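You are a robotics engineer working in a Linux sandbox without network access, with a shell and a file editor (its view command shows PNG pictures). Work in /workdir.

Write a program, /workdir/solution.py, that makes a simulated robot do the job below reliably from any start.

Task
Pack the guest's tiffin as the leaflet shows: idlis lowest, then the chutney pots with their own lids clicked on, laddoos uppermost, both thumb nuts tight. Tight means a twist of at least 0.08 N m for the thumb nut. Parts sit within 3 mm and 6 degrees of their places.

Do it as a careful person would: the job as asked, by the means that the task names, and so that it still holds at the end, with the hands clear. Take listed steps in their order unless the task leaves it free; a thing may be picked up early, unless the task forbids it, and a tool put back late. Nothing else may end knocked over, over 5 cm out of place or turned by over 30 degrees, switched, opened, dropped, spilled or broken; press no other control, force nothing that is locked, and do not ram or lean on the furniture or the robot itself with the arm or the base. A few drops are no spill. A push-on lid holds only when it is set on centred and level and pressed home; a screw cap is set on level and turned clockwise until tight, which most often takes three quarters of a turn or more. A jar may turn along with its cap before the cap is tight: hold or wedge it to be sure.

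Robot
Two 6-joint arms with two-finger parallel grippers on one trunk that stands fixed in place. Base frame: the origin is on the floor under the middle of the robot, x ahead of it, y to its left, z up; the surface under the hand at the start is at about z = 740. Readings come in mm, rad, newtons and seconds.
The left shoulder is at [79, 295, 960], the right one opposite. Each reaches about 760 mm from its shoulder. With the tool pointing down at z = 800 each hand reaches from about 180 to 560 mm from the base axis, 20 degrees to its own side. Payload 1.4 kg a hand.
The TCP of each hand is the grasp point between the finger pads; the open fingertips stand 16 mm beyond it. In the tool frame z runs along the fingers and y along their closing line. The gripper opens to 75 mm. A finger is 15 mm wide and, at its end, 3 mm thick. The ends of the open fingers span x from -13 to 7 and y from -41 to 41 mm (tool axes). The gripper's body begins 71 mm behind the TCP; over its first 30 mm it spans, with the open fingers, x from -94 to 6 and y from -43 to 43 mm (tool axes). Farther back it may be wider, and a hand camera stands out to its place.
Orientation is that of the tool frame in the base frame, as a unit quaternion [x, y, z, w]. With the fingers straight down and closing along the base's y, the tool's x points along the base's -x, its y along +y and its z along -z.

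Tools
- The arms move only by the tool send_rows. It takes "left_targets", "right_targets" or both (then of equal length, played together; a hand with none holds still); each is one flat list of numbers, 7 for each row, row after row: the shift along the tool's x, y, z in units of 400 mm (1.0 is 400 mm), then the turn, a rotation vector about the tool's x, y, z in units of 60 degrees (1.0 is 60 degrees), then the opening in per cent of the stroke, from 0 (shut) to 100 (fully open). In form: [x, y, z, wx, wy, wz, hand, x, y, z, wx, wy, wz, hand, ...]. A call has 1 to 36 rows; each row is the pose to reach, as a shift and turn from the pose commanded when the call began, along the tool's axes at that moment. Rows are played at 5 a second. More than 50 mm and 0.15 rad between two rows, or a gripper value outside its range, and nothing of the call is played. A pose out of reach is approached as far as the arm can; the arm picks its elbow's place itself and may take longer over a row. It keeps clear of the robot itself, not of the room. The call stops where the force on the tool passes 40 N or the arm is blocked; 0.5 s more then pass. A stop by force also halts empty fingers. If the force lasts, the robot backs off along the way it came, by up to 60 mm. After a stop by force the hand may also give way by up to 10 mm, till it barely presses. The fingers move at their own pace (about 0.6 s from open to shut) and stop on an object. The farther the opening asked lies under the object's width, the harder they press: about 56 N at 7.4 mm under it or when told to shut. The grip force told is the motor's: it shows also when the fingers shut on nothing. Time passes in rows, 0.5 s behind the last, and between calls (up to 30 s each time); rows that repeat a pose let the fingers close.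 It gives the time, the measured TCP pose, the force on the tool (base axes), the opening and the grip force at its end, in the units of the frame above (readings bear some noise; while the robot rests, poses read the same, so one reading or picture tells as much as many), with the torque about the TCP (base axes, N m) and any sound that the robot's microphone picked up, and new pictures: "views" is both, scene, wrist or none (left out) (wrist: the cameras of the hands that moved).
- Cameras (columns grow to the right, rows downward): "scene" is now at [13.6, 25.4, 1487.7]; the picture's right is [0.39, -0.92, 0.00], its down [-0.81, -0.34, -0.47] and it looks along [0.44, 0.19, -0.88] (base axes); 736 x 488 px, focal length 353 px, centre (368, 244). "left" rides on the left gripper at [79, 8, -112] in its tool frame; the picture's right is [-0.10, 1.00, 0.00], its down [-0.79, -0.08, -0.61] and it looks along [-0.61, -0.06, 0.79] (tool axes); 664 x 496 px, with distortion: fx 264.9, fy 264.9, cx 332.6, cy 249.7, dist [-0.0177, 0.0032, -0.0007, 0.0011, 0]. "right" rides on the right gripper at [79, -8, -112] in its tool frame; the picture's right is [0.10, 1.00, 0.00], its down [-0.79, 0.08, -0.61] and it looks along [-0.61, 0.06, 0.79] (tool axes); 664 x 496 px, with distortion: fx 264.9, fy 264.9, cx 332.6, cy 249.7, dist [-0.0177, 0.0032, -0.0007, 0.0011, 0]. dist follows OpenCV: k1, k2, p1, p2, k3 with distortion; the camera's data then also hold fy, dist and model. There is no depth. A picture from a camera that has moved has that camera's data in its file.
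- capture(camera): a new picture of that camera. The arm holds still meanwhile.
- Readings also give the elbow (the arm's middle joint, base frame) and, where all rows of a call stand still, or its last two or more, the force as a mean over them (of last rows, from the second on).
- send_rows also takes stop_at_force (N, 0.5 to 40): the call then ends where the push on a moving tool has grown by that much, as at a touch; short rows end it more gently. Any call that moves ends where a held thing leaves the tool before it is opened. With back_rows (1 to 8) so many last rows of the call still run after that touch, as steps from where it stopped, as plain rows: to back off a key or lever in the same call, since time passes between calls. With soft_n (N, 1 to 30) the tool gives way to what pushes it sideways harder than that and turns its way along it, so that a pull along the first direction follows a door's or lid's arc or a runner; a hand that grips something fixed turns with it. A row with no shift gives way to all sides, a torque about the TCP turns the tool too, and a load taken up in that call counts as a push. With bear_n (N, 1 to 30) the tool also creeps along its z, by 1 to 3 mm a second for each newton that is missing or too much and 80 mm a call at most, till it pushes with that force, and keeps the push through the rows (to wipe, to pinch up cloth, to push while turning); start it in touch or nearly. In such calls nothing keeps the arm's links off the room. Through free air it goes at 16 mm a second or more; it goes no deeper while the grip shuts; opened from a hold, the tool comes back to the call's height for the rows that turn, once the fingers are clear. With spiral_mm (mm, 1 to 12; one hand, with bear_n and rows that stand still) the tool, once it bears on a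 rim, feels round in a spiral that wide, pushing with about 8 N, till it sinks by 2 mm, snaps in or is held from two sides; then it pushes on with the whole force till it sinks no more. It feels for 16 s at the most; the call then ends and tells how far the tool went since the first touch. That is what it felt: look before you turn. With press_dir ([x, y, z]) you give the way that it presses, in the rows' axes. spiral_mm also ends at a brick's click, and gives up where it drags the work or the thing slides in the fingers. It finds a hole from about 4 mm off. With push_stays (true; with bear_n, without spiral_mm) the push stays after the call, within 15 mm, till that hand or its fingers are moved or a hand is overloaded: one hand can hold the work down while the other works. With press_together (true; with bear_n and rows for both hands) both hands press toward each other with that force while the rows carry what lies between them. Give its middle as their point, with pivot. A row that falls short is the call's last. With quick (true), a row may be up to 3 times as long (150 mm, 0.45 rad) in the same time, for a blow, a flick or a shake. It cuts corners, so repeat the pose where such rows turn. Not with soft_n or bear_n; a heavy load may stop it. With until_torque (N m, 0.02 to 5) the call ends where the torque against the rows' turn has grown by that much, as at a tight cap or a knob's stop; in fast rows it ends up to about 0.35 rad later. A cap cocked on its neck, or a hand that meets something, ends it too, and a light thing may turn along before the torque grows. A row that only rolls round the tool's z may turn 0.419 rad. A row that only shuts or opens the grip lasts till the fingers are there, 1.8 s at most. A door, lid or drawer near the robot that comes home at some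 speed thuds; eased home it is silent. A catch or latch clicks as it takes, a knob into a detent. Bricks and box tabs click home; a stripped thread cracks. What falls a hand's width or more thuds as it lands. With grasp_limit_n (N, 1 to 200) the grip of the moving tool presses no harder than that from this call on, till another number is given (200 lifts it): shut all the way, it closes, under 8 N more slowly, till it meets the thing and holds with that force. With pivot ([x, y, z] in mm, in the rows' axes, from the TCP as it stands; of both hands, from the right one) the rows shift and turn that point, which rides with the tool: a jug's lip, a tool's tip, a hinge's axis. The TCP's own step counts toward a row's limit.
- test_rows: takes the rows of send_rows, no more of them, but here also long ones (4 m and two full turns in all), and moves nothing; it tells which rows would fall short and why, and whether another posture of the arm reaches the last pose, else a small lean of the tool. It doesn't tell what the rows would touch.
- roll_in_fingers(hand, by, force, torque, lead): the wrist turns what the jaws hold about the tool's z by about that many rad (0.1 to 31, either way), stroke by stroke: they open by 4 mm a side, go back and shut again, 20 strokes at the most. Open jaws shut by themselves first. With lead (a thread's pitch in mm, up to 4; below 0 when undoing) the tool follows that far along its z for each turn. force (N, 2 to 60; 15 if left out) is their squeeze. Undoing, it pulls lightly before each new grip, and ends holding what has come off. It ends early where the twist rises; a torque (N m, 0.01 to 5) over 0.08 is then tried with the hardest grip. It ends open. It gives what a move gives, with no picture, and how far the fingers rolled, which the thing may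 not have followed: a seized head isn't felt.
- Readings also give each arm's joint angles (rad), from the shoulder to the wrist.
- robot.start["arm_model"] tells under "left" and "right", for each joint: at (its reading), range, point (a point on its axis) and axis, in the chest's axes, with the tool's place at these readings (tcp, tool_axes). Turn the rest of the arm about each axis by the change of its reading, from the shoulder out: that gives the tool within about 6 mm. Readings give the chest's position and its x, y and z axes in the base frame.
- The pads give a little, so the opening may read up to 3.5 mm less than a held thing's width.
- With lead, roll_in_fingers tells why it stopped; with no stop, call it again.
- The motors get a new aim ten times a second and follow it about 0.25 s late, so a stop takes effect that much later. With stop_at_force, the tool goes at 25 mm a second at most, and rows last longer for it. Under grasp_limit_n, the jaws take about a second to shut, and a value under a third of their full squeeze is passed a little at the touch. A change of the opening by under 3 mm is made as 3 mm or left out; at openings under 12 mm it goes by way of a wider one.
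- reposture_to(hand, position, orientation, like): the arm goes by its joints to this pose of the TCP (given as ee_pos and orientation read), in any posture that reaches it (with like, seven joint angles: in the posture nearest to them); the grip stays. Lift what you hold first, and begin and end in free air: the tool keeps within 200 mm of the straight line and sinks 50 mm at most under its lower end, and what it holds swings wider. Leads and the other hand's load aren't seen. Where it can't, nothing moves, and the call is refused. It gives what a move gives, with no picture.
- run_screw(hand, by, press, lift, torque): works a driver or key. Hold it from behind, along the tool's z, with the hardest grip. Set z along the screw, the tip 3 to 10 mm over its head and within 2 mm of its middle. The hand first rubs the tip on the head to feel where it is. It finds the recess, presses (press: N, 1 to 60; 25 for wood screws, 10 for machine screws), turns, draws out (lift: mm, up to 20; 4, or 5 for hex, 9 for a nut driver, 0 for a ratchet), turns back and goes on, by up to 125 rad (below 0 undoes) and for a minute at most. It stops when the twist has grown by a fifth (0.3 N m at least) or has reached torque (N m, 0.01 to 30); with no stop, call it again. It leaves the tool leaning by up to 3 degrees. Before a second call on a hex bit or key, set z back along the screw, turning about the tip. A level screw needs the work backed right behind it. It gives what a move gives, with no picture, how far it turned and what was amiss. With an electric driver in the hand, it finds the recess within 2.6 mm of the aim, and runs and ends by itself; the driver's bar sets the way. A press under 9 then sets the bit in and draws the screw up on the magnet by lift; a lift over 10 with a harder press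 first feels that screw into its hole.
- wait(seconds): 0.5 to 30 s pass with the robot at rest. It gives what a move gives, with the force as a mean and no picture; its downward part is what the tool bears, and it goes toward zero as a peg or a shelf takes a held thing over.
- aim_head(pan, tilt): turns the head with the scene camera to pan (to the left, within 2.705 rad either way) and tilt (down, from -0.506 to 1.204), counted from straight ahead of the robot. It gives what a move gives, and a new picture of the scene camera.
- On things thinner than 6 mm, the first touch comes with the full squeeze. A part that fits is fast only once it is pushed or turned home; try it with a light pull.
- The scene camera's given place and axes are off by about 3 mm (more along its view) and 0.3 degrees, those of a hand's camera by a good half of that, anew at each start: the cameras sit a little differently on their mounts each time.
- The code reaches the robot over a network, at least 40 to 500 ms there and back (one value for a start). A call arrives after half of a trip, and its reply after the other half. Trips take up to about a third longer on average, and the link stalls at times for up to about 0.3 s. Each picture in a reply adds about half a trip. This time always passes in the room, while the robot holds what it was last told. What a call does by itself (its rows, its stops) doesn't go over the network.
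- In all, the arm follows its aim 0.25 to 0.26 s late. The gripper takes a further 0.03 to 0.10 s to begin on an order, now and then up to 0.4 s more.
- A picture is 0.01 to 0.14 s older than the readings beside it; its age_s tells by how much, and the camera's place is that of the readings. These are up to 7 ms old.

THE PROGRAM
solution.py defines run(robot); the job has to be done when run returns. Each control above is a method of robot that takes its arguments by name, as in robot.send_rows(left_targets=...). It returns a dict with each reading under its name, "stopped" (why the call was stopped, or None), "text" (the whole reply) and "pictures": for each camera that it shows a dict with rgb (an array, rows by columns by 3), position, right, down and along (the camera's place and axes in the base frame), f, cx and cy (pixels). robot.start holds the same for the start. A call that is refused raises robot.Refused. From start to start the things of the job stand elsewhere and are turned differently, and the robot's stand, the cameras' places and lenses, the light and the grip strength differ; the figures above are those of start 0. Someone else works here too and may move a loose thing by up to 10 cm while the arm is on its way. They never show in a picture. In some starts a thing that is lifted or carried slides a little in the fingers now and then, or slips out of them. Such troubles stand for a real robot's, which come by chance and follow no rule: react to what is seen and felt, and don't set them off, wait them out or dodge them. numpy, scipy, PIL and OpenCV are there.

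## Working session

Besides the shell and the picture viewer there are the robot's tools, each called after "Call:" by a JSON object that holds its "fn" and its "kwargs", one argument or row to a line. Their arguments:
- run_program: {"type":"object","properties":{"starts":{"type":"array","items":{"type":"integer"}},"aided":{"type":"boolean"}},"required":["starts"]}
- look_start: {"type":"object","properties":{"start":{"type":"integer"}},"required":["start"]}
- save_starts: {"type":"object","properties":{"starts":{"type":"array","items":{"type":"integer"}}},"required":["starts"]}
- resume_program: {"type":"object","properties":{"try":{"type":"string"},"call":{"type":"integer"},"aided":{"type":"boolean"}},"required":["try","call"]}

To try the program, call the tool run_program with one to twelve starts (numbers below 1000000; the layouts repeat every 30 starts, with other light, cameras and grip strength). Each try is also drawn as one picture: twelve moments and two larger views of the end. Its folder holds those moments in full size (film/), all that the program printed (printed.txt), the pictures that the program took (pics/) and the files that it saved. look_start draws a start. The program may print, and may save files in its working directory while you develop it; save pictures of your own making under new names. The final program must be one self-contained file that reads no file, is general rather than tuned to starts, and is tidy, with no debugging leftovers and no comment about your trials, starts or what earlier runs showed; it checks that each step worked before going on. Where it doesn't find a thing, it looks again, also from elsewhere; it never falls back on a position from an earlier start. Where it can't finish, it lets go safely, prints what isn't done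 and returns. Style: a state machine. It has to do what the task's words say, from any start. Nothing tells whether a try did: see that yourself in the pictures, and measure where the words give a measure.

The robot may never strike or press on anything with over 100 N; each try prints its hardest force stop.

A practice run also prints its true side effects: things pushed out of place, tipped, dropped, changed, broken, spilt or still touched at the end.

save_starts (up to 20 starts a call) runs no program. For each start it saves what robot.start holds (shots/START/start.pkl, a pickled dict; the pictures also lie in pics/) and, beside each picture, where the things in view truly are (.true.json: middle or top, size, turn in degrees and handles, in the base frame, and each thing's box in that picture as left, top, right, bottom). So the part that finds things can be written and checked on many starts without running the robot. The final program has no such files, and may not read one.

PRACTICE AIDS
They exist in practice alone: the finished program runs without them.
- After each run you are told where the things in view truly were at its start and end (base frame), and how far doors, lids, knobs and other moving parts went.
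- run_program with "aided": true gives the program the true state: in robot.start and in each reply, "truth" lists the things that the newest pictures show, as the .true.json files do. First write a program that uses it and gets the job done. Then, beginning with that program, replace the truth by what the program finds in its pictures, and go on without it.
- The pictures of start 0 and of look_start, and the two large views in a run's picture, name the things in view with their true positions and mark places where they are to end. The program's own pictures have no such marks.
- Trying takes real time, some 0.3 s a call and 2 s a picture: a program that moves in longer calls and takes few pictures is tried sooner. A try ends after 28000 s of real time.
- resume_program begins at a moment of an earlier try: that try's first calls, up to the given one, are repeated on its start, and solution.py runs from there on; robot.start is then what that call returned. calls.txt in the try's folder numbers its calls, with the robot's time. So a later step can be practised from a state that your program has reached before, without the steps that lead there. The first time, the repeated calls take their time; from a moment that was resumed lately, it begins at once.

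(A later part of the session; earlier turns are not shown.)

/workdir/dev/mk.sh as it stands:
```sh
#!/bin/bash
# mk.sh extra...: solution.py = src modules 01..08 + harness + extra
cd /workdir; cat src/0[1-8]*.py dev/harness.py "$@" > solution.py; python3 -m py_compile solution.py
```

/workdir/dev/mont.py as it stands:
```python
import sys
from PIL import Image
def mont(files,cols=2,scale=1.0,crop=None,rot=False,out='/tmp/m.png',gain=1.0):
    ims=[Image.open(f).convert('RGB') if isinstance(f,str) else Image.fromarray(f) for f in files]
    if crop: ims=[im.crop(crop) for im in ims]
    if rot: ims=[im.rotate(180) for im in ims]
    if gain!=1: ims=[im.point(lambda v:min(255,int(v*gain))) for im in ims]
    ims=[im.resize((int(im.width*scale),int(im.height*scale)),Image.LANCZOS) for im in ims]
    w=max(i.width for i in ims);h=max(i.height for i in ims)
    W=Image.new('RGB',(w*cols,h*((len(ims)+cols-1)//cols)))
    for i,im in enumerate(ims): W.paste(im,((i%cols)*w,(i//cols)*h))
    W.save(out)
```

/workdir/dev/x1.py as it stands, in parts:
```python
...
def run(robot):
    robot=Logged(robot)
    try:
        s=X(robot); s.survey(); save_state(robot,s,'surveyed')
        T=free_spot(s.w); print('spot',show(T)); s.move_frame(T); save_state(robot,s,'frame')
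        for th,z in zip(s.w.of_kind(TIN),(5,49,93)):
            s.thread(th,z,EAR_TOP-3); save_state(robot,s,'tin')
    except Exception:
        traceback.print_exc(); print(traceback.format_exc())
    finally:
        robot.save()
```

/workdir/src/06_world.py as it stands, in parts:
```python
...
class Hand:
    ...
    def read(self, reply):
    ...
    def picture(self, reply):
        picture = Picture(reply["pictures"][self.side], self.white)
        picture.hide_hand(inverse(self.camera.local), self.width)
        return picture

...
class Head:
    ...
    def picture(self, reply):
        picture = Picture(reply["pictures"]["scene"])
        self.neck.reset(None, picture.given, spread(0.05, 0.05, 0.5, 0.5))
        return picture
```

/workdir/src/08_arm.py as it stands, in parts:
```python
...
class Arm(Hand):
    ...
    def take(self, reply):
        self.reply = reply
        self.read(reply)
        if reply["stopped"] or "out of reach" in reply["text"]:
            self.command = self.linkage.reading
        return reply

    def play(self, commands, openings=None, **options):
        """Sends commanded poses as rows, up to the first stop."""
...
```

Call:
{"fn": "run_program", "kwargs": {
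  "starts": [28],
  "aided": true
}}

```text
start 28: the program ran to its end; ended at 17 s after 6 calls; force stops 0; side effects: none; picture: runs/012_start28/film.png
truly, at the start (base frame, mm): tiffin frame middle [534.0, -5.0, 823.0], turned 169.0 degrees; tiffin tin middle [340.0, 215.0, 763.0], turned -90.0 degrees; tiffin tin middle [428.0, 468.0, 763.0], turned 130.0 degrees; tiffin tin middle [519.0, 210.0, 763.0], turned 34.0 degrees; tiffin lid middle [678.0, 411.0, 752.0], turned 35.0 degrees; tiffin handle middle [250.0, 184.0, 761.0], turned -85.0 degrees; small idli middle [555.0, -155.0, 754.0], turned -83.0 degrees; small idli middle [565.0, -234.0, 754.0], turned -83.0 degrees; small idli middle [575.0, -314.0, 754.0], turned -83.0 degrees; laddoo middle [478.0, -146.0, 759.0], turned -83.0 degrees; laddoo middle [485.0, -211.0, 759.0], turned -83.0 degrees; laddoo middle [493.0, -275.0, 759.0], turned -83.0 degrees; laddoo middle [501.0, -340.0, 759.0], turned -83.0 degrees; green chutney pot middle [359.0, -305.0, 754.0], turned 163.0 degrees; red chutney pot middle [385.0, -124.0, 754.0], turned 92.0 degrees; thumb nut middle [359.0, 1.0, 746.0], turned -104.0 degrees
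truly, at the end (base frame, mm): tiffin frame middle [534.0, -5.0, 823.0], turned 169.0 degrees; tiffin tin middle [340.0, 215.0, 763.0], turned -90.0 degrees; tiffin tin middle [428.0, 468.0, 763.0], turned 130.0 degrees; tiffin tin middle [519.0, 210.0, 763.0], turned 34.0 degrees; tiffin lid middle [678.0, 411.0, 752.0], turned 35.0 degrees; tiffin handle middle [250.0, 184.0, 761.0], turned -85.0 degrees; small idli middle [555.0, -155.0, 754.0], turned -83.0 degrees; small idli middle [565.0, -234.0, 754.0], turned -83.0 degrees; small idli middle [575.0, -314.0, 754.0], turned -83.0 degrees; laddoo middle [478.0, -146.0, 759.0], turned -83.0 degrees; laddoo middle [485.0, -211.0, 759.0], turned -83.0 degrees; laddoo middle [493.0, -275.0, 759.0], turned -83.0 degrees; laddoo middle [501.0, -340.0, 759.0], turned -83.0 degrees; green chutney pot middle [359.0, -305.0, 754.0], turned 163.0 degrees; red chutney pot middle [385.0, -124.0, 754.0], turned 92.0 degrees; thumb nut middle [359.0, 1.0, 746.0], turned -104.0 degrees
Traceback (most recent call last):
  File "solution.py", line 1344, in run
    s=X(robot); s.survey(); save_state(robot,s,'surveyed')
                ~~~~~~~~^^
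  File "solution.py", line 1273, in survey
    a.go(pose(tool_axes(yaw*DEG,pitch*DEG),[x,y,960])); s.look(a,'survey',True)
                                                        ~~~~~~^^^^^^^^^^^^^^^^^
  File "solution.py", line 1253, in look
    p=a.look()
  File "solution.py", line 1187, in look
    return self.picture(self.take(self.robot.capture(camera=self.side)))
                        ~~~~~~~~~^^^^^^^^^^^^^^^^^^^^^^^^^^^^^^^^^^^^^^
  File "solution.py", line 1112, in take
    self.read(reply)
    ~~~~~~~~~^^^^^^^
  File "solution.py", line 824, in read
    reading = pose(Rotation.from_quat(reply[self.side + "_orientation"]).as_matrix(), reply[self.side + "_ee_pos"])
                                      ~~~~~^^^^^^^^^^^^^^^^^^^^^^^^^^^^
KeyError: 'right_orientation'
Traceback (most recent call last):
  File "solution.py", line 1344, in run
    s=X(robot); s.survey(); save_state(robot,s,'surveyed')
                ~~~~~~~~^^
  File "solution.py", line 1273, in survey
    a.go(pose(tool_axes(yaw*DEG,pitch*DEG),[x,y,960])); s.look(a,'survey',True)
                                                        ~~~~~~^^^^^^^^^^^^^^^^^
  File "solution.py", line 1253, in look
    p=a.look()
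  File "solution.py", line 1187, in look
    return self.picture(self.take(self.robot.capture(camera=self.side)))
                        ~~~~~~~~~^^^^^^^^^^^^^^^^^^^^^^^^^^^^^^^^^^^^^^
  File "solution.py", line 1112, in take
    self.read(reply)
    ~~~~~~~~~^^^^^^^
  File "solution.py", line 824, in read
    reading = pose(Rotation.from_quat(reply[self.side + "_orientation"]).as_matrix(), reply[self.side + "_ee_pos"])
                                      ~~~~~^^^^^^^^^^^^^^^^^^^^^^^^^^^^
KeyError: 'right_orientation'
```

```bash
cd /workdir; cat runs/012_start28/printed.txt | cut -c1-200 | head -120
```

```text
Traceback (most recent call last):
  File "solution.py", line 1344, in run
    s=X(robot); s.survey(); save_state(robot,s,'surveyed')
                ~~~~~~~~^^
  File "solution.py", line 1273, in survey
    a.go(pose(tool_axes(yaw*DEG,pitch*DEG),[x,y,960])); s.look(a,'survey',True)
                                                        ~~~~~~^^^^^^^^^^^^^^^^^
  File "solution.py", line 1253, in look
    p=a.look()
  File "solution.py", line 1187, in look
    return self.picture(self.take(self.robot.capture(camera=self.side)))
                        ~~~~~~~~~^^^^^^^^^^^^^^^^^^^^^^^^^^^^^^^^^^^^^^
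  File "solution.py", line 1112, in take
    self.read(reply)
    ~~~~~~~~~^^^^^^^
  File "solution.py", line 824, in read
    reading = pose(Rotation.from_quat(reply[self.side + "_orientation"]).as_matrix(), reply[self.side + "_ee_pos"])
                                      ~~~~~^^^^^^^^^^^^^^^^^^^^^^^^^^^^
KeyError: 'right_orientation'
Traceback (most recent call last):
  File "solution.py", line 1344, in run
    s=X(robot); s.survey(); save_state(robot,s,'surveyed')
                ~~~~~~~~^^
  File "solution.py", line 1273, in survey
    a.go(pose(tool_axes(yaw*DEG,pitch*DEG),[x,y,960])); s.look(a,'survey',True)
                                                        ~~~~~~^^^^^^^^^^^^^^^^^
  File "solution.py", line 1253, in look
    p=a.look()
  File "solution.py", line 1187, in look
    return self.picture(self.take(self.robot.capture(camera=self.side)))
                        ~~~~~~~~~^^^^^^^^^^^^^^^^^^^^^^^^^^^^^^^^^^^^^^
  File "solution.py", line 1112, in take
    self.read(reply)
    ~~~~~~~~~^^^^^^^
  File "solution.py", line 824, in read
    reading = pose(Rotation.from_quat(reply[self.side + "_orientation"]).as_matrix(), reply[self.side + "_ee_pos"])
                                      ~~~~~^^^^^^^^^^^^^^^^^^^^^^^^^^^^
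KeyError: 'right_orientation'
```

```bash
cd /workdir; python3 - <<'E'
s=open('src/08_arm.py').read()
s=s.replace("return self.picture(self.take(self.robot.capture(camera=self.side)))","return self.picture(self.play([self.command], views=\"wrist\"))")
open('src/08_arm.py','w').write(s)
s=open('dev/x1.py').read()
s=s.replace("traceback.print_exc(); print(traceback.format_exc())","open('error.txt','w').write(traceback.format_exc())")
open('dev/x1.py','w').write(s)
s=open('dev/harness.py').read()
s+='''
import builtins
_out=open('out.txt','w',buffering=1)
def print(*a,**k): builtins.print(*a,**k,file=_out)
'''
open('dev/harness.py','w').write(s)
E
dev/mk.sh dev/x1.py; wc -l src/*
```

```text
  180 src/01_geometry.py
  148 src/03_shapes.py
  220 src/04_vision.py
  160 src/05_belief.py
  149 src/06_world.py
  230 src/07_planning.py
  108 src/08_arm.py
 1195 total
```

Call:
{"fn": "run_program", "kwargs": {
  "starts": [28],
  "aided": true
}}

```text
start 28: the program ran to its end; ended at 339 s after 177 calls; force stops 0; side effects: none; picture: runs/013_start28/film.png
truly, at the start (base frame, mm): tiffin frame middle [534.0, -5.0, 823.0], turned 169.0 degrees; tiffin tin middle [340.0, 215.0, 763.0], turned -90.0 degrees; tiffin tin middle [428.0, 468.0, 763.0], turned 130.0 degrees; tiffin tin middle [519.0, 210.0, 763.0], turned 34.0 degrees; tiffin lid middle [678.0, 411.0, 752.0], turned 35.0 degrees; tiffin handle middle [250.0, 184.0, 761.0], turned -85.0 degrees; small idli middle [555.0, -155.0, 754.0], turned -83.0 degrees; small idli middle [565.0, -234.0, 754.0], turned -83.0 degrees; small idli middle [575.0, -314.0, 754.0], turned -83.0 degrees; laddoo middle [478.0, -146.0, 759.0], turned -83.0 degrees; laddoo middle [485.0, -211.0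, 759.0], turned -83.0 degrees; laddoo middle [493.0, -275.0, 759.0], turned -83.0 degrees; laddoo middle [501.0, -340.0, 759.0], turned -83.0 degrees; green chutney pot middle [359.0, -305.0, 754.0], turned 163.0 degrees; red chutney pot middle [385.0, -124.0, 754.0], turned 92.0 degrees; thumb nut middle [359.0, 1.0, 746.0], turned -104.0 degrees
truly, at the end (base frame, mm): tiffin frame middle [278.0, -45.0, 834.0], turned 96.0 degrees; tiffin tin middle [249.0, -46.0, 772.0], turned 61.0 degrees; tiffin tin middle [240.0, -38.0, 817.0], turned 74.0 degrees; tiffin tin middle [222.0, -14.0, 844.0], turned -108.0 degrees; tiffin lid middle [678.0, 411.0, 752.0], turned 35.0 degrees; tiffin handle middle [250.0, 184.0, 761.0], turned -85.0 degrees; small idli middle [555.0, -155.0, 754.0], turned -83.0 degrees; small idli middle [565.0, -234.0, 754.0], turned -83.0 degrees; small idli middle [575.0, -314.0, 754.0], turned -83.0 degrees; laddoo middle [478.0, -146.0, 759.0], turned -83.0 degrees; laddoo middle [485.0, -211.0, 759.0], turned -83.0 degrees; laddoo middle [493.0, -275.0, 759.0], turned -83.0 degrees; laddoo middle [501.0, -340.0, 759.0], turned -83.0 degrees; green chutney pot middle [359.0, -305.0, 754.0], turned 163.0 degrees; red chutney pot middle [385.0, -124.0, 754.0], turned 92.0 degrees; thumb nut middle [359.0, 1.0, 746.0], turned -104.0 degrees
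```

```bash
cd /workdir; cat runs/013_start28/{out,error}.txt | cut -c1-180 | head -120
```

```text
#6 look survey 12 local [ 0.03 -0.07 -0.    0.21  0.06  0.11] load: -
#8 look survey 8 local [-0.04 -0.03 -0.01 -0.34 -0.14 -0.35] load: -
#10 look survey 9 local [ 0.06 -0.04 -0.14 -0.32  0.17 -0.34] load: -
#12 look survey 10 local [ 0.08 -0.11  0.01 -0.14  0.98  0.81] load: -
#14 look survey 13 local [-0.13 -0.18  0.11 -0.39  1.87  0.83] load: -
#17 look survey 8 local [ 0.01 -0.03  0.    0.11  0.02  0.03] load: -
#19 look survey 3 local [ 0.02  0.03 -0.   -0.12  0.35 -0.03] load: -
#21 look survey 4 local [ 0.07 -0.05  0.01  0.    0.13 -0.73] load: -
#23 look survey 7 local [-0.02  0.08 -0.1  -0.48 -0.27 -0.15] load: -
#25 look survey 11 local [ 0.01 -0.03 -0.02  0.04 -1.38  0.41] load: -
spot [290. -60. 740.] yaw 90.0 tilt 0.0
frame plans {'left': np.float64(1.3004667047824778), 'right': np.float64(1.3161783147161927)}
#29 look hover 10 local [ 0.03 -0.12 -0.02  0.03 -0.72  0.45] load: -
      truth tiffin frame [534.0, -5.0, 823.0] 169.0 0 [740.0, 905.0]  est [536.02  -4.85 822.5 ] [536.   -4.9 739.7] yaw 168.7 tilt 0.0
#31 look near 10 local [ 0.03 -0.16 -0.02  0.21 -1.1   0.43] load: -
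   settle 0.6541359622690174
   miss 1.5804865619246191 0.37760753203233577
   grip 5.4 53.3 miss 0.7370835381366947
#39 look lifted 11 local [-0.16  0.09  0.02  0.56 -0.85  0.68] load: 0.97/1.00
   in hand change [-0.    0.59  0.13] [ 1.57  0.86 -0.51] width 5.4
      truth tiffin frame [505.0, 15.0, 830.0] 169.0 6 [738.0, 923.0]  est [507.34  15.04 830.8 ] [500.2  20.2 748.5] yaw 168.6 tilt 6.1
   place cost 0.0005447991571498182 rise 42.356648938061994
#41 look above 10 local [-0.05  0.15  0.02  0.16  0.22  0.54] load: unseen
      truth tiffin frame [283.0, -44.0, 846.0] 87.0 6 [756.0, 937.0]  est [288.77 -46.04 851.21] [287.1 -41.2 768.6] yaw 90.7 tilt 3.5
#51 look frame 10 local [-0.04  0.    0.07 -0.51 -0.04  0.33] load: -
      truth tiffin frame [286.0, -62.0, 835.0] 85.0 0 [752.0, 918.0]  est [284.84 -54.7  822.75] [284.8 -54.7 740. ] yaw 89.7 tilt 0.0
tin plans {'left': np.float64(1.5503996985992323), 'right': np.float64(2.0719114156805256)} 0.9s pitch 15.999999999999993
#55 look hover 4 local [0.07 0.15 0.02 0.51 0.26 0.64] load: -
      truth tiffin tin [340.0, 215.0, 763.0] -90.0 0 [740.0, 786.0]  est [342.16 214.97 763.18] [342.2 215.  740.2] yaw -90.0 tilt 0.0
#57 look near 4 local [0.08 0.22 0.06 0.66 0.43 0.65] load: -
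   settle 0.7483477540336405
   miss 2.0679060716477498 0.40157766369707404
   grip 3.8 52.7 miss 0.9912211037119003
#64 look lifted 3 local [ 0.11  0.09 -0.11  0.33 -0.35  0.8 ] load: unseen
   in hand change [0. 0. 0.] [0.   0.51 0.  ] width 3.8
      truth tiffin tin [337.0, 214.0, 800.0] -95.0 2 [774.0, 825.0]  est [338.81 208.66 799.26] [338.6 208.8 776.3] yaw -89.9 tilt 0.7
   place cost 0.02625579055648883 rise 174.5
#67 look above 5 local [-0.01 -0.07  0.01 -0.55 -0.04 -0.03] load: unseen
      truth tiffin tin [282.0, -59.0, 943.0] 85.0 2 [917.0, 969.0]  est [285.43 -52.74 943.06] [285.3 -52.6 920.1] yaw 90.2 tilt 0.4
#69 look entry 6 local [-0.03 -0.02 -0.   -0.66  0.07 -0.06] load: unseen
   settle 5.025279890799713
#75 look entry2 6 local [-0.29 -0.11 -0.   -0.82  0.53 -0.64] load: 0.56/0.80
      truth tiffin tin [287.0, -62.0, 906.0] 86.0 5 [878.0, 935.0]  est [289.22 -61.22 908.62] [291.  -61.1 885.7] yaw 88.6 tilt 4.5
      truth tiffin frame [289.0, -64.0, 835.0] 86.0 2 [750.0, 920.0]  est [284.84 -54.7  822.75] [284.8 -54.7 740. ] yaw 89.7 tilt 0.0
   settle 7.748370822563534
   down [ 4.38 -6.28 10.63] [-1.9, 2.1, 14.1]
#82 look in 5 local [-0.45 -0.26 -0.   -1.42  0.73 -1.13] load: unseen
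   in hand change [-0.  0.  0.] [-0.03 -0.04  0.03]
      truth tiffin tin [289.0, -59.0, 906.0] 91.0 6 [876.0, 936.0]  est [290.17 -62.31 904.84] [290.8 -63.2 881.9] yaw 89.7 tilt 2.7
   down [17.94 -8.21 16.28] [1.8, 1.1, 16.6]
#84 look in 4 local [-0.61 -0.2  -0.08 -1.07  1.23 -1.39] load: unseen
   in hand change [-0.    0.01  0.  ] [0.06 0.02 0.13]
      truth tiffin tin [304.0, -59.0, 905.0] 92.0 10 [872.0, 938.0]  est [304.97 -62.73 903.78] [307.  -63.7 880.9] yaw 90.3 tilt 5.7
   down 4 [ -4.9  -13.6    8.96] [-1.4, 3.4, 17.2]
   down 0 [ -2.82 -12.72  10.89] [-2.3, 1.5, 17.4]
   down -3 [ -1.78 -12.93  12.55] [-3.4, 2.0, 17.4]
#88 look down 4 local [-0.05 -0.26  0.31 -1.42 -1.83  0.64] load: unseen
      truth tiffin tin [278.0, -66.0, 781.0] 91.0 5 [750.0, 812.0]  est [279.92 -71.43 777.98] [279.9 -72.7 755.1] yaw 88.7 tilt 3.2
   #90 STOP stopped in row 5 (left hand): the held thing left the tool; the commanded pose is now the measured one
#91 look released 4 local [-0.03 -0.05  0.2   0.24 -0.65  0.87] load: -
      truth tiffin tin [264.0, -50.0, 779.0] 75.0 8 [745.0, 813.0]  est [279.64 -57.63 755.51] [279.6 -57.5 732.6] yaw 89.0 tilt 0.5
      truth tiffin frame [293.0, -44.0, 833.0] 100.0 8 [738.0, 928.0]  est [284.84 -54.7  822.75] [284.8 -54.7 740. ] yaw 89.7 tilt 0.0
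   on frame [-2.8  5.3 -7.4] yaw -0.7 tilt 0.5
#93 look top 9 local [-0.01 -0.05  0.05 -0.47  0.33  0.71] load: -
   on frame [-2.8  5.1 -7.6] yaw -0.7 tilt 0.4
tin plans {'left': np.float64(1.5228001070760975), 'right': inf} 0.5s pitch 15.999999999999993
#96 look hover 10 local [ 0.05 -0.03 -0.02  1.13  0.66 -0.21] load: -
      truth tiffin tin [428.0, 468.0, 763.0] 130.0 0 [740.0, 786.0]  est [432.28 469.23 762.95] [432.3 469.2 740. ] yaw 129.3 tilt 0.0
#98 look near 8 local [ 0.13 -0.1  -0.04  1.61  0.86 -0.42] load: -
   settle 0.9305552664089475
   miss 1.4803673516690565 0.42465248200245503
   grip 3.8 52.8 miss 0.7813221395894694
#109 look lifted 10 local [ 0.18  0.02 -0.05  1.17 -0.09 -0.37] load: 0.57/0.78
   in hand change [-0.35  0.08  0.54] [-0.93 -1.93 -2.57] width 3.8
      truth tiffin tin [420.0, 467.0, 798.0] 132.0 3 [772.0, 824.0]  est [421.52 468.73 800.33] [421.2 468.7 777.4] yaw 128.8 tilt 0.8
   place cost 0.0028615135843975815 rise 130.5
#111 look above 9 local [ 0.05 -0.12 -0.2  -1.13 -0.23  0.35] load: unseen
      truth tiffin tin [290.0, -65.0, 944.0] 93.0 3 [917.0, 971.0]  est [291.35 -62.6  946.68] [291.9 -63.3 923.7] yaw 90.0 tilt 2.1
#113 look entry 9 local [ 0.   -0.02 -0.04 -0.22 -0.14  0.21] load: 0.57/0.79
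   settle 1.2720252724451593
#119 look entry2 8 local [-0.02  0.08 -0.02  0.09  0.05  0.32] load: unseen
      truth tiffin tin [284.0, -56.0, 894.0] 93.0 2 [869.0, 920.0]  est [284.24 -53.7  897.2 ] [284.2 -53.5 874.3] yaw 89.7 tilt 0.4
      truth tiffin frame [298.0, -47.0, 833.0] 99.0 9 [737.0, 929.0]  est [284.84 -54.7  822.75] [284.8 -54.7 740. ] yaw 89.7 tilt 0.0
   settle 0.6030948302996761
   down [-0.27  0.58  1.45] [1.7, -0.4, -0.2]
#126 look in 8 local [-0.06  0.06 -0.06  0.24  0.03  0.14] load: unseen
   in hand change [-0.  0.  0.] [ 0.  0. -0.]
      truth tiffin tin [284.0, -56.0, 889.0] 93.0 2 [864.0, 915.0]  est [284.55 -53.9  892.19] [284.7 -53.9 869.2] yaw 89.7 tilt 0.3
   down [-0.17  0.81  1.92] [0.0, 0.9, -0.5]
#128 look in 9 local [-0.04 -0.01 -0.02  0.17 -0.17  0.05] load: 0.59/0.72
   in hand change [-0.22 -0.36 -0.21] [-0.35  0.32 -0.01]
      truth tiffin tin [284.0, -56.0, 881.0] 93.0 2 [855.0, 907.0]  est [284.81 -54.01 883.97] [284.9 -54.  861. ] yaw 90.0 tilt 0.3
   down 4 [ 2.99 -6.65 11.98] [0.5, 1.0, 4.1]
   down 0 [ 3.4  -7.25 14.77] [-0.9, 1.3, 8.5]
   down -3 [ 3.8  -7.33 17.06] [-0.8, 0.3, 12.5]
#132 look down 8 local [ 0.02 -0.24  0.01 -0.44 -0.83 -0.51] load: unseen
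      truth tiffin tin [287.0, -64.0, 826.0] 93.0 5 [796.0, 856.0]  est [288.23 -63.24 826.89] [288.6 -64.2 804. ] yaw 89.7 tilt 2.6
#135 look released 7 local [ 0.03  0.09 -0.09  0.34 -0.25  0.08] load: -
      truth tiffin tin [285.0, -58.0, 826.0] 94.0 8 [791.0, 861.0]  est [285.5  -58.24 810.47] [285.3 -58.4 787.5] yaw 89.8 tilt 0.7
      truth tiffin frame [294.0, -45.0, 833.0] 97.0 8 [738.0, 927.0]  est [284.84 -54.7  822.75] [284.8 -54.7 740. ] yaw 89.7 tilt 0.0
   on frame [-3.7 -0.5 47.5] yaw 0.1 tilt 0.7
#137 look top 8 local [-0.02 -0.02 -0.01 -0.54  0.1   0.13] load: -
   on frame [-3.7 -0.5 47.4] yaw 0.1 tilt 0.7
tin plans {'left': np.float64(1.5203620740916008), 'right': inf} 0.5s pitch 15.999999999999993
#140 look hover 2 local [ 0.1   0.02  0.11  0.16 -0.65  0.03] load: -
      truth tiffin tin [519.0, 210.0, 763.0] 34.0 0 [740.0, 786.0]  est [523.23 209.72 762.56] [523.3 209.7 739.6] yaw 33.5 tilt 0.1
#142 look near 2 local [ 0.06 -0.03  0.06 -0.   -0.31  0.29] load: -
   settle 0.7162466983760898
   miss 1.446050616226175 0.33801612459359004
   grip 4.0 53.4 miss 0.21286588841289084
#150 look lifted 2 local [-0.02 -0.02 -0.04  0.02  0.1  -0.  ] load: 0.58/0.81
   in hand change [-0.16  0.97 -0.48] [-1.39  2.07 -2.04] width 3.9
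      truth tiffin tin [512.0, 212.0, 796.0] 31.0 3 [770.0, 823.0]  est [514.09 210.95 798.24] [513.4 210.8 775.3] yaw 34.1 tilt 1.8
   place cost 0.002538840610819876 rise 86.5
#153 look above 4 local [ 0.05  0.02 -0.01 -0.05 -0.16  0.07] load: 0.56/0.78
      truth tiffin tin [284.0, -62.0, 943.0] -93.0 4 [915.0, 971.0]  est [288.69 -59.63 946.17] [288.9 -60.1 923.2] yaw -90.1 tilt 1.3
#155 look entry 5 local [ 0.11  0.01  0.09 -0.33 -0.52  0.22] load: 0.57/0.78
   settle 0.40151150538331937
#161 look entry2 5 local [ 0.09  0.06  0.01 -0.08 -0.45  0.19] load: 0.56/0.78
      truth tiffin tin [279.0, -56.0, 895.0] -93.0 3 [868.0, 922.0]  est [284.52 -54.49 898.1 ] [284.5 -54.5 875.1] yaw -90.2 tilt 0.2cat: runs/013_start28/error.txt: No such file or directory
```

```bash
cd /workdir; cat > dev/mo.py <<'E'
import sys,glob; sys.path.insert(0,'/workdir/dev')
from mont import mont
run=sys.argv[1]; fs=[glob.glob(f'/workdir/runs/{run}/o_{int(n):04d}*.jpg')[0] for n in sys.argv[2:] if n.isdigit()]
kw=dict(cols=2,scale=0.65,crop=(0,0,1328,720))
for a in sys.argv[2:]:
    if '=' in a: k,v=a.split('='); kw[k]=eval(v)
mont(fs,**kw)
E
python3 dev/mo.py 013_start28 57 64 109 113
```

```text
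(no output)
```

View /tmp/m.png

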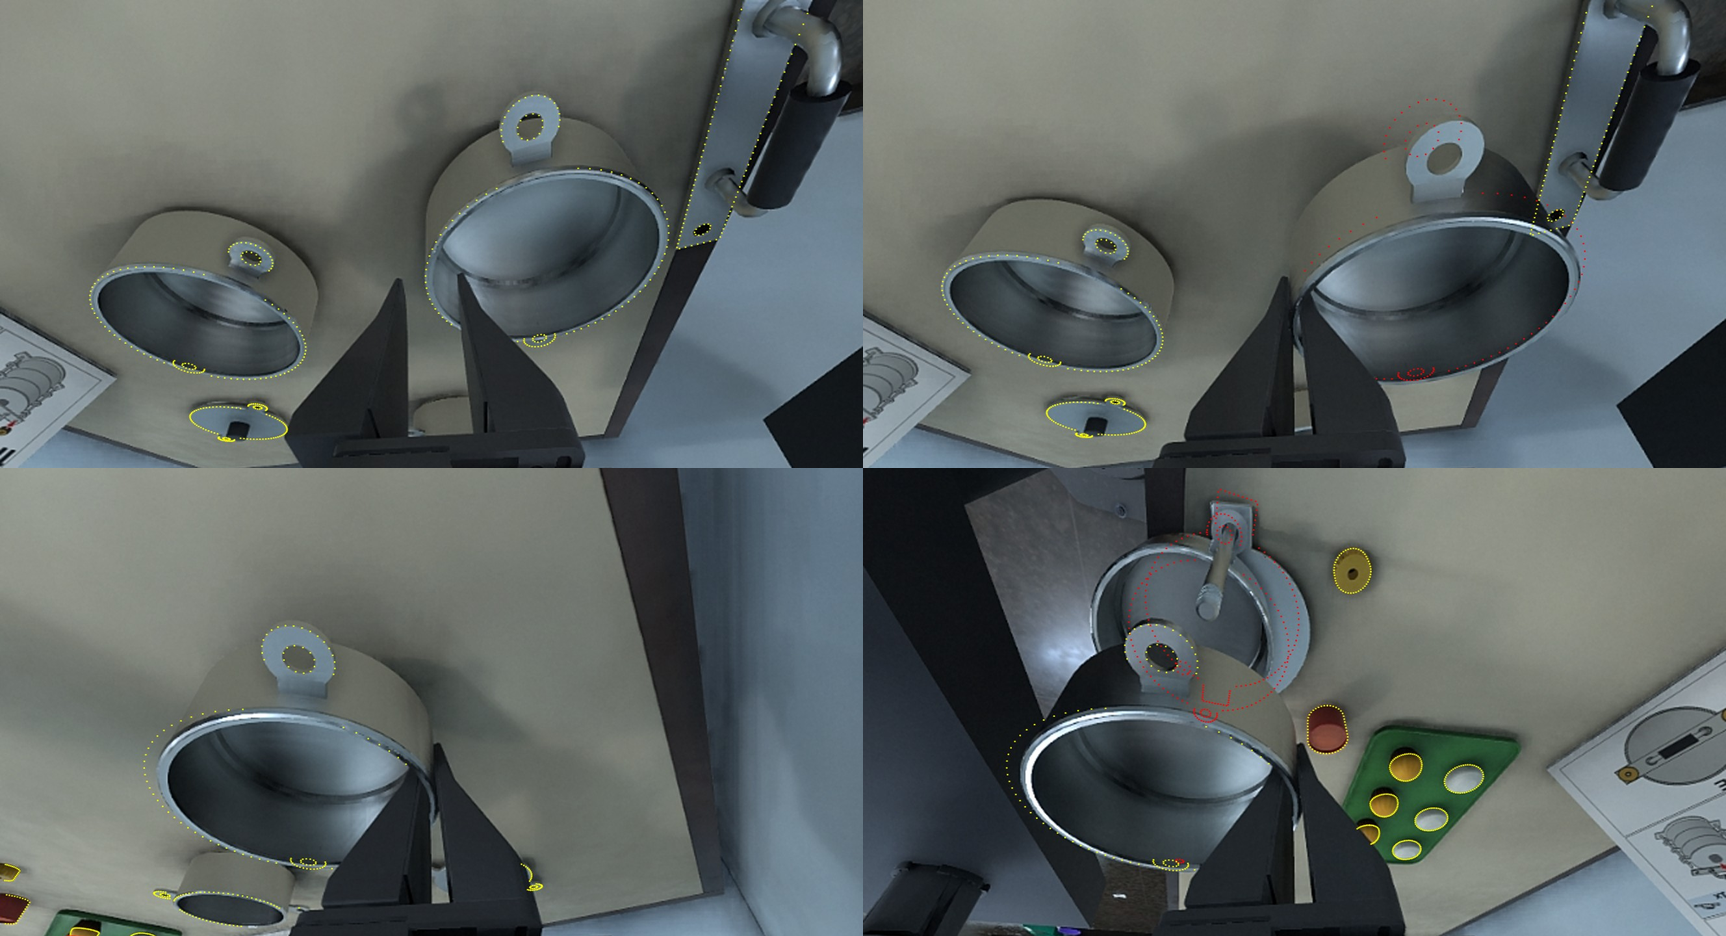

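```bash
cd /workdir
python3 dev/mo.py 013_start28 3 4 crop=None scale=0.55
```

```text
(no output)
```

View /tmp/m.png

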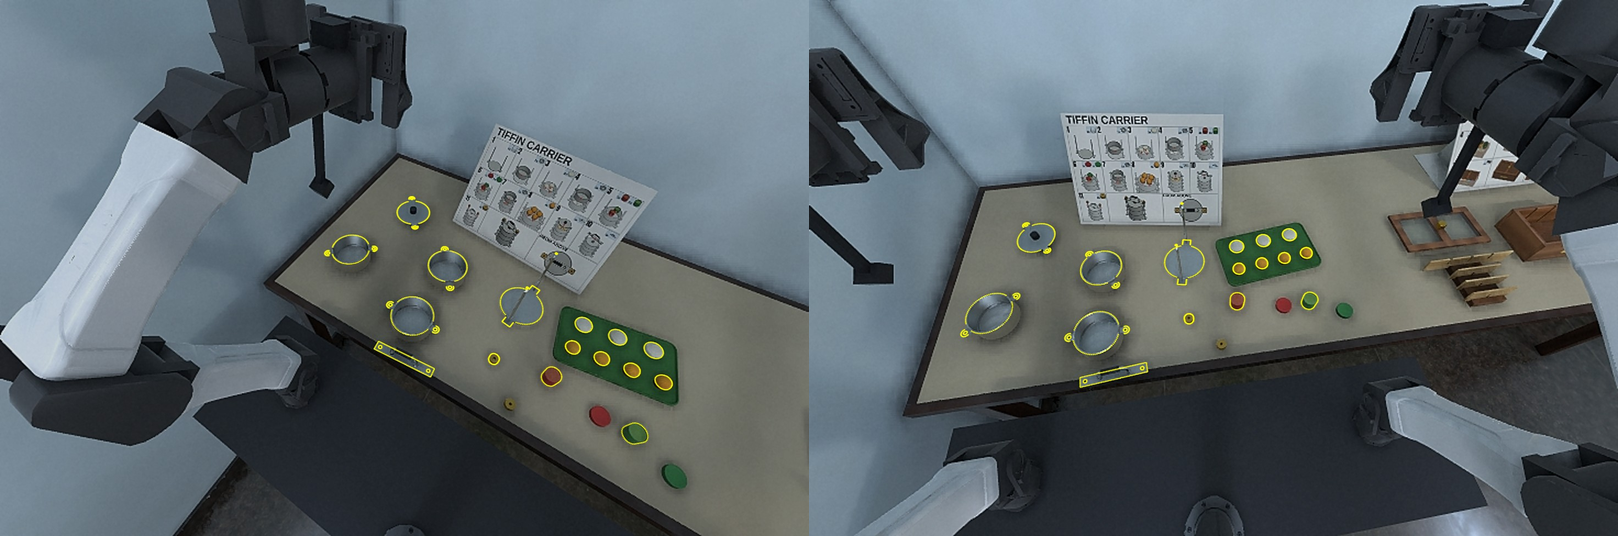

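```bash
cd /workdir && ls -la . src dev runs | head -120 && wc -l src/*
```

```text
.:
total 104
drwxr-xr-x  9 agent agent  4096 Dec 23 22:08 .
drwxr-xr-x 22 root  root   4096 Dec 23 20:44 ..
drwxr-xr-x  2 agent agent  4096 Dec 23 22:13 __pycache__
drwxr-xr-x  2 agent agent  4096 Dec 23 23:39 dev
drwxr-xr-x  2 agent agent  4096 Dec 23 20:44 pics
drwxr-xr-x 21 agent agent  4096 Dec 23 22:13 runs
drwxr-xr-x 32 agent agent  4096 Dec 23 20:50 shots
-rw-r--r--  1 agent agent 63674 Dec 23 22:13 solution.py
drwxr-xr-x  2 agent agent  4096 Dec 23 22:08 src
drwxr-xr-x  3 agent agent  4096 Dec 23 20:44 start0

dev:
total 112
drwxr-xr-x 2 agent agent 4096 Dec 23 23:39 .
drwxr-xr-x 9 agent agent 4096 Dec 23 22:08 ..
-rw-r--r-- 1 agent agent 3140 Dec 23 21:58 ba.py
-rw-r--r-- 1 agent agent 2731 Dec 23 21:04 cal1.py
-rw-r--r-- 1 agent agent 1807 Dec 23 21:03 cal2.py
-rw-r--r-- 1 agent agent 1818 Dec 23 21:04 cal3.py
-rw-r--r-- 1 agent agent 1951 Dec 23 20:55 e1.py
-rw-r--r-- 1 agent agent 1714 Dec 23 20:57 e2.py
-rw-r--r-- 1 agent agent 2081 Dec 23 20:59 e3.py
-rw-r--r-- 1 agent agent 2221 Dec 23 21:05 e4.py
-rw-r--r-- 1 agent agent 1540 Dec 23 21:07 e5.py
-rw-r--r-- 1 agent agent 2667 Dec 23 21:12 e6.py
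-rw-r--r-- 1 agent agent 1310 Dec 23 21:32 e7.py
-rw-r--r-- 1 agent agent 2087 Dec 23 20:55 explib.py
-rw-r--r-- 1 agent agent  781 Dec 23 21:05 fr1.py
-rw-r--r-- 1 agent agent 2927 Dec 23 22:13 harness.py
-rw-r--r-- 1 agent agent 2397 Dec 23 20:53 kin.py
-rw-r--r-- 1 agent agent  822 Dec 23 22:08 load.py
-rwxr-xr-x 1 agent agent  182 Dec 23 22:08 mk.sh
-rw-r--r-- 1 agent agent  322 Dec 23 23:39 mo.py
-rw-r--r-- 1 agent agent  680 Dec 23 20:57 mont.py
-rw-r--r-- 1 agent agent 1270 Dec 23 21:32 plot.py
-rw-r--r-- 1 agent agent 1017 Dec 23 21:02 pnp.py
-rw-r--r-- 1 agent agent 2990 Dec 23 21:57 replay.py
-rw-r--r-- 1 agent agent 1517 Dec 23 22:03 simplan.py
-rw-r--r-- 1 agent agent  274 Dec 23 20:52 truth.py
-rw-r--r-- 1 agent agent 7434 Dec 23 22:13 x1.py

runs:
total 84
drwxr-xr-x 21 agent agent 4096 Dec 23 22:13 .
drwxr-xr-x  9 agent agent 4096 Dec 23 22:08 ..
drwxr-xr-x  3 agent agent 4096 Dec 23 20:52 003_start9
drwxr-xr-x  4 agent agent 4096 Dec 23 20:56 004_start0
drwxr-xr-x  4 agent agent 4096 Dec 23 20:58 005_start2
drwxr-xr-x  4 agent agent 4096 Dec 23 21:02 006_start0
drwxr-xr-x  4 agent agent 4096 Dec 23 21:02 006_start13
drwxr-xr-x  4 agent agent 4096 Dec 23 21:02 006_start3
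drwxr-xr-x  4 agent agent 4096 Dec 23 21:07 007_start0
drwxr-xr-x  4 agent agent 4096 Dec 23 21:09 008_start0
drwxr-xr-x  4 agent agent 4096 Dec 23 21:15 009_start0
drwxr-xr-x  4 agent agent 4096 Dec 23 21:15 009_start14
drwxr-xr-x  4 agent agent 4096 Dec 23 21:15 009_start2
drwxr-xr-x  4 agent agent 4096 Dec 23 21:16 009_start21
drwxr-xr-x  4 agent agent 4096 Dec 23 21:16 009_start28
drwxr-xr-x  4 agent agent 4096 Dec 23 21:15 009_start7
drwxr-xr-x  4 agent agent 4096 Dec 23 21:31 010_start0
drwxr-xr-x  4 agent agent 4096 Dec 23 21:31 010_start2
drwxr-xr-x  4 agent agent 4096 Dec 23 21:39 011_start2
drwxr-xr-x  4 agent agent 4096 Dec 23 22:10 012_start28
drwxr-xr-x  4 agent agent 4096 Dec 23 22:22 013_start28

src:
total 72
drwxr-xr-x 2 agent agent  4096 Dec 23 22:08 .
drwxr-xr-x 9 agent agent  4096 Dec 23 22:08 ..
-rw-r--r-- 1 agent agent  6171 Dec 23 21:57 01_geometry.py
-rw-r--r-- 1 agent agent  7534 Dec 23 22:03 03_shapes.py
-rw-r--r-- 1 agent agent 11334 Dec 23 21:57 04_vision.py
-rw-r--r-- 1 agent agent  6433 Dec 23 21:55 05_belief.py
-rw-r--r-- 1 agent agent  6636 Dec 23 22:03 06_world.py
-rw-r--r-- 1 agent agent 10263 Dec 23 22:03 07_planning.py
-rw-r--r-- 1 agent agent  4942 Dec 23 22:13 08_arm.py
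  180 src/01_geometry.py
  148 src/03_shapes.py
  220 src/04_vision.py
  160 src/05_belief.py
  149 src/06_world.py
  230 src/07_planning.py
  108 src/08_arm.py
 1195 total
```

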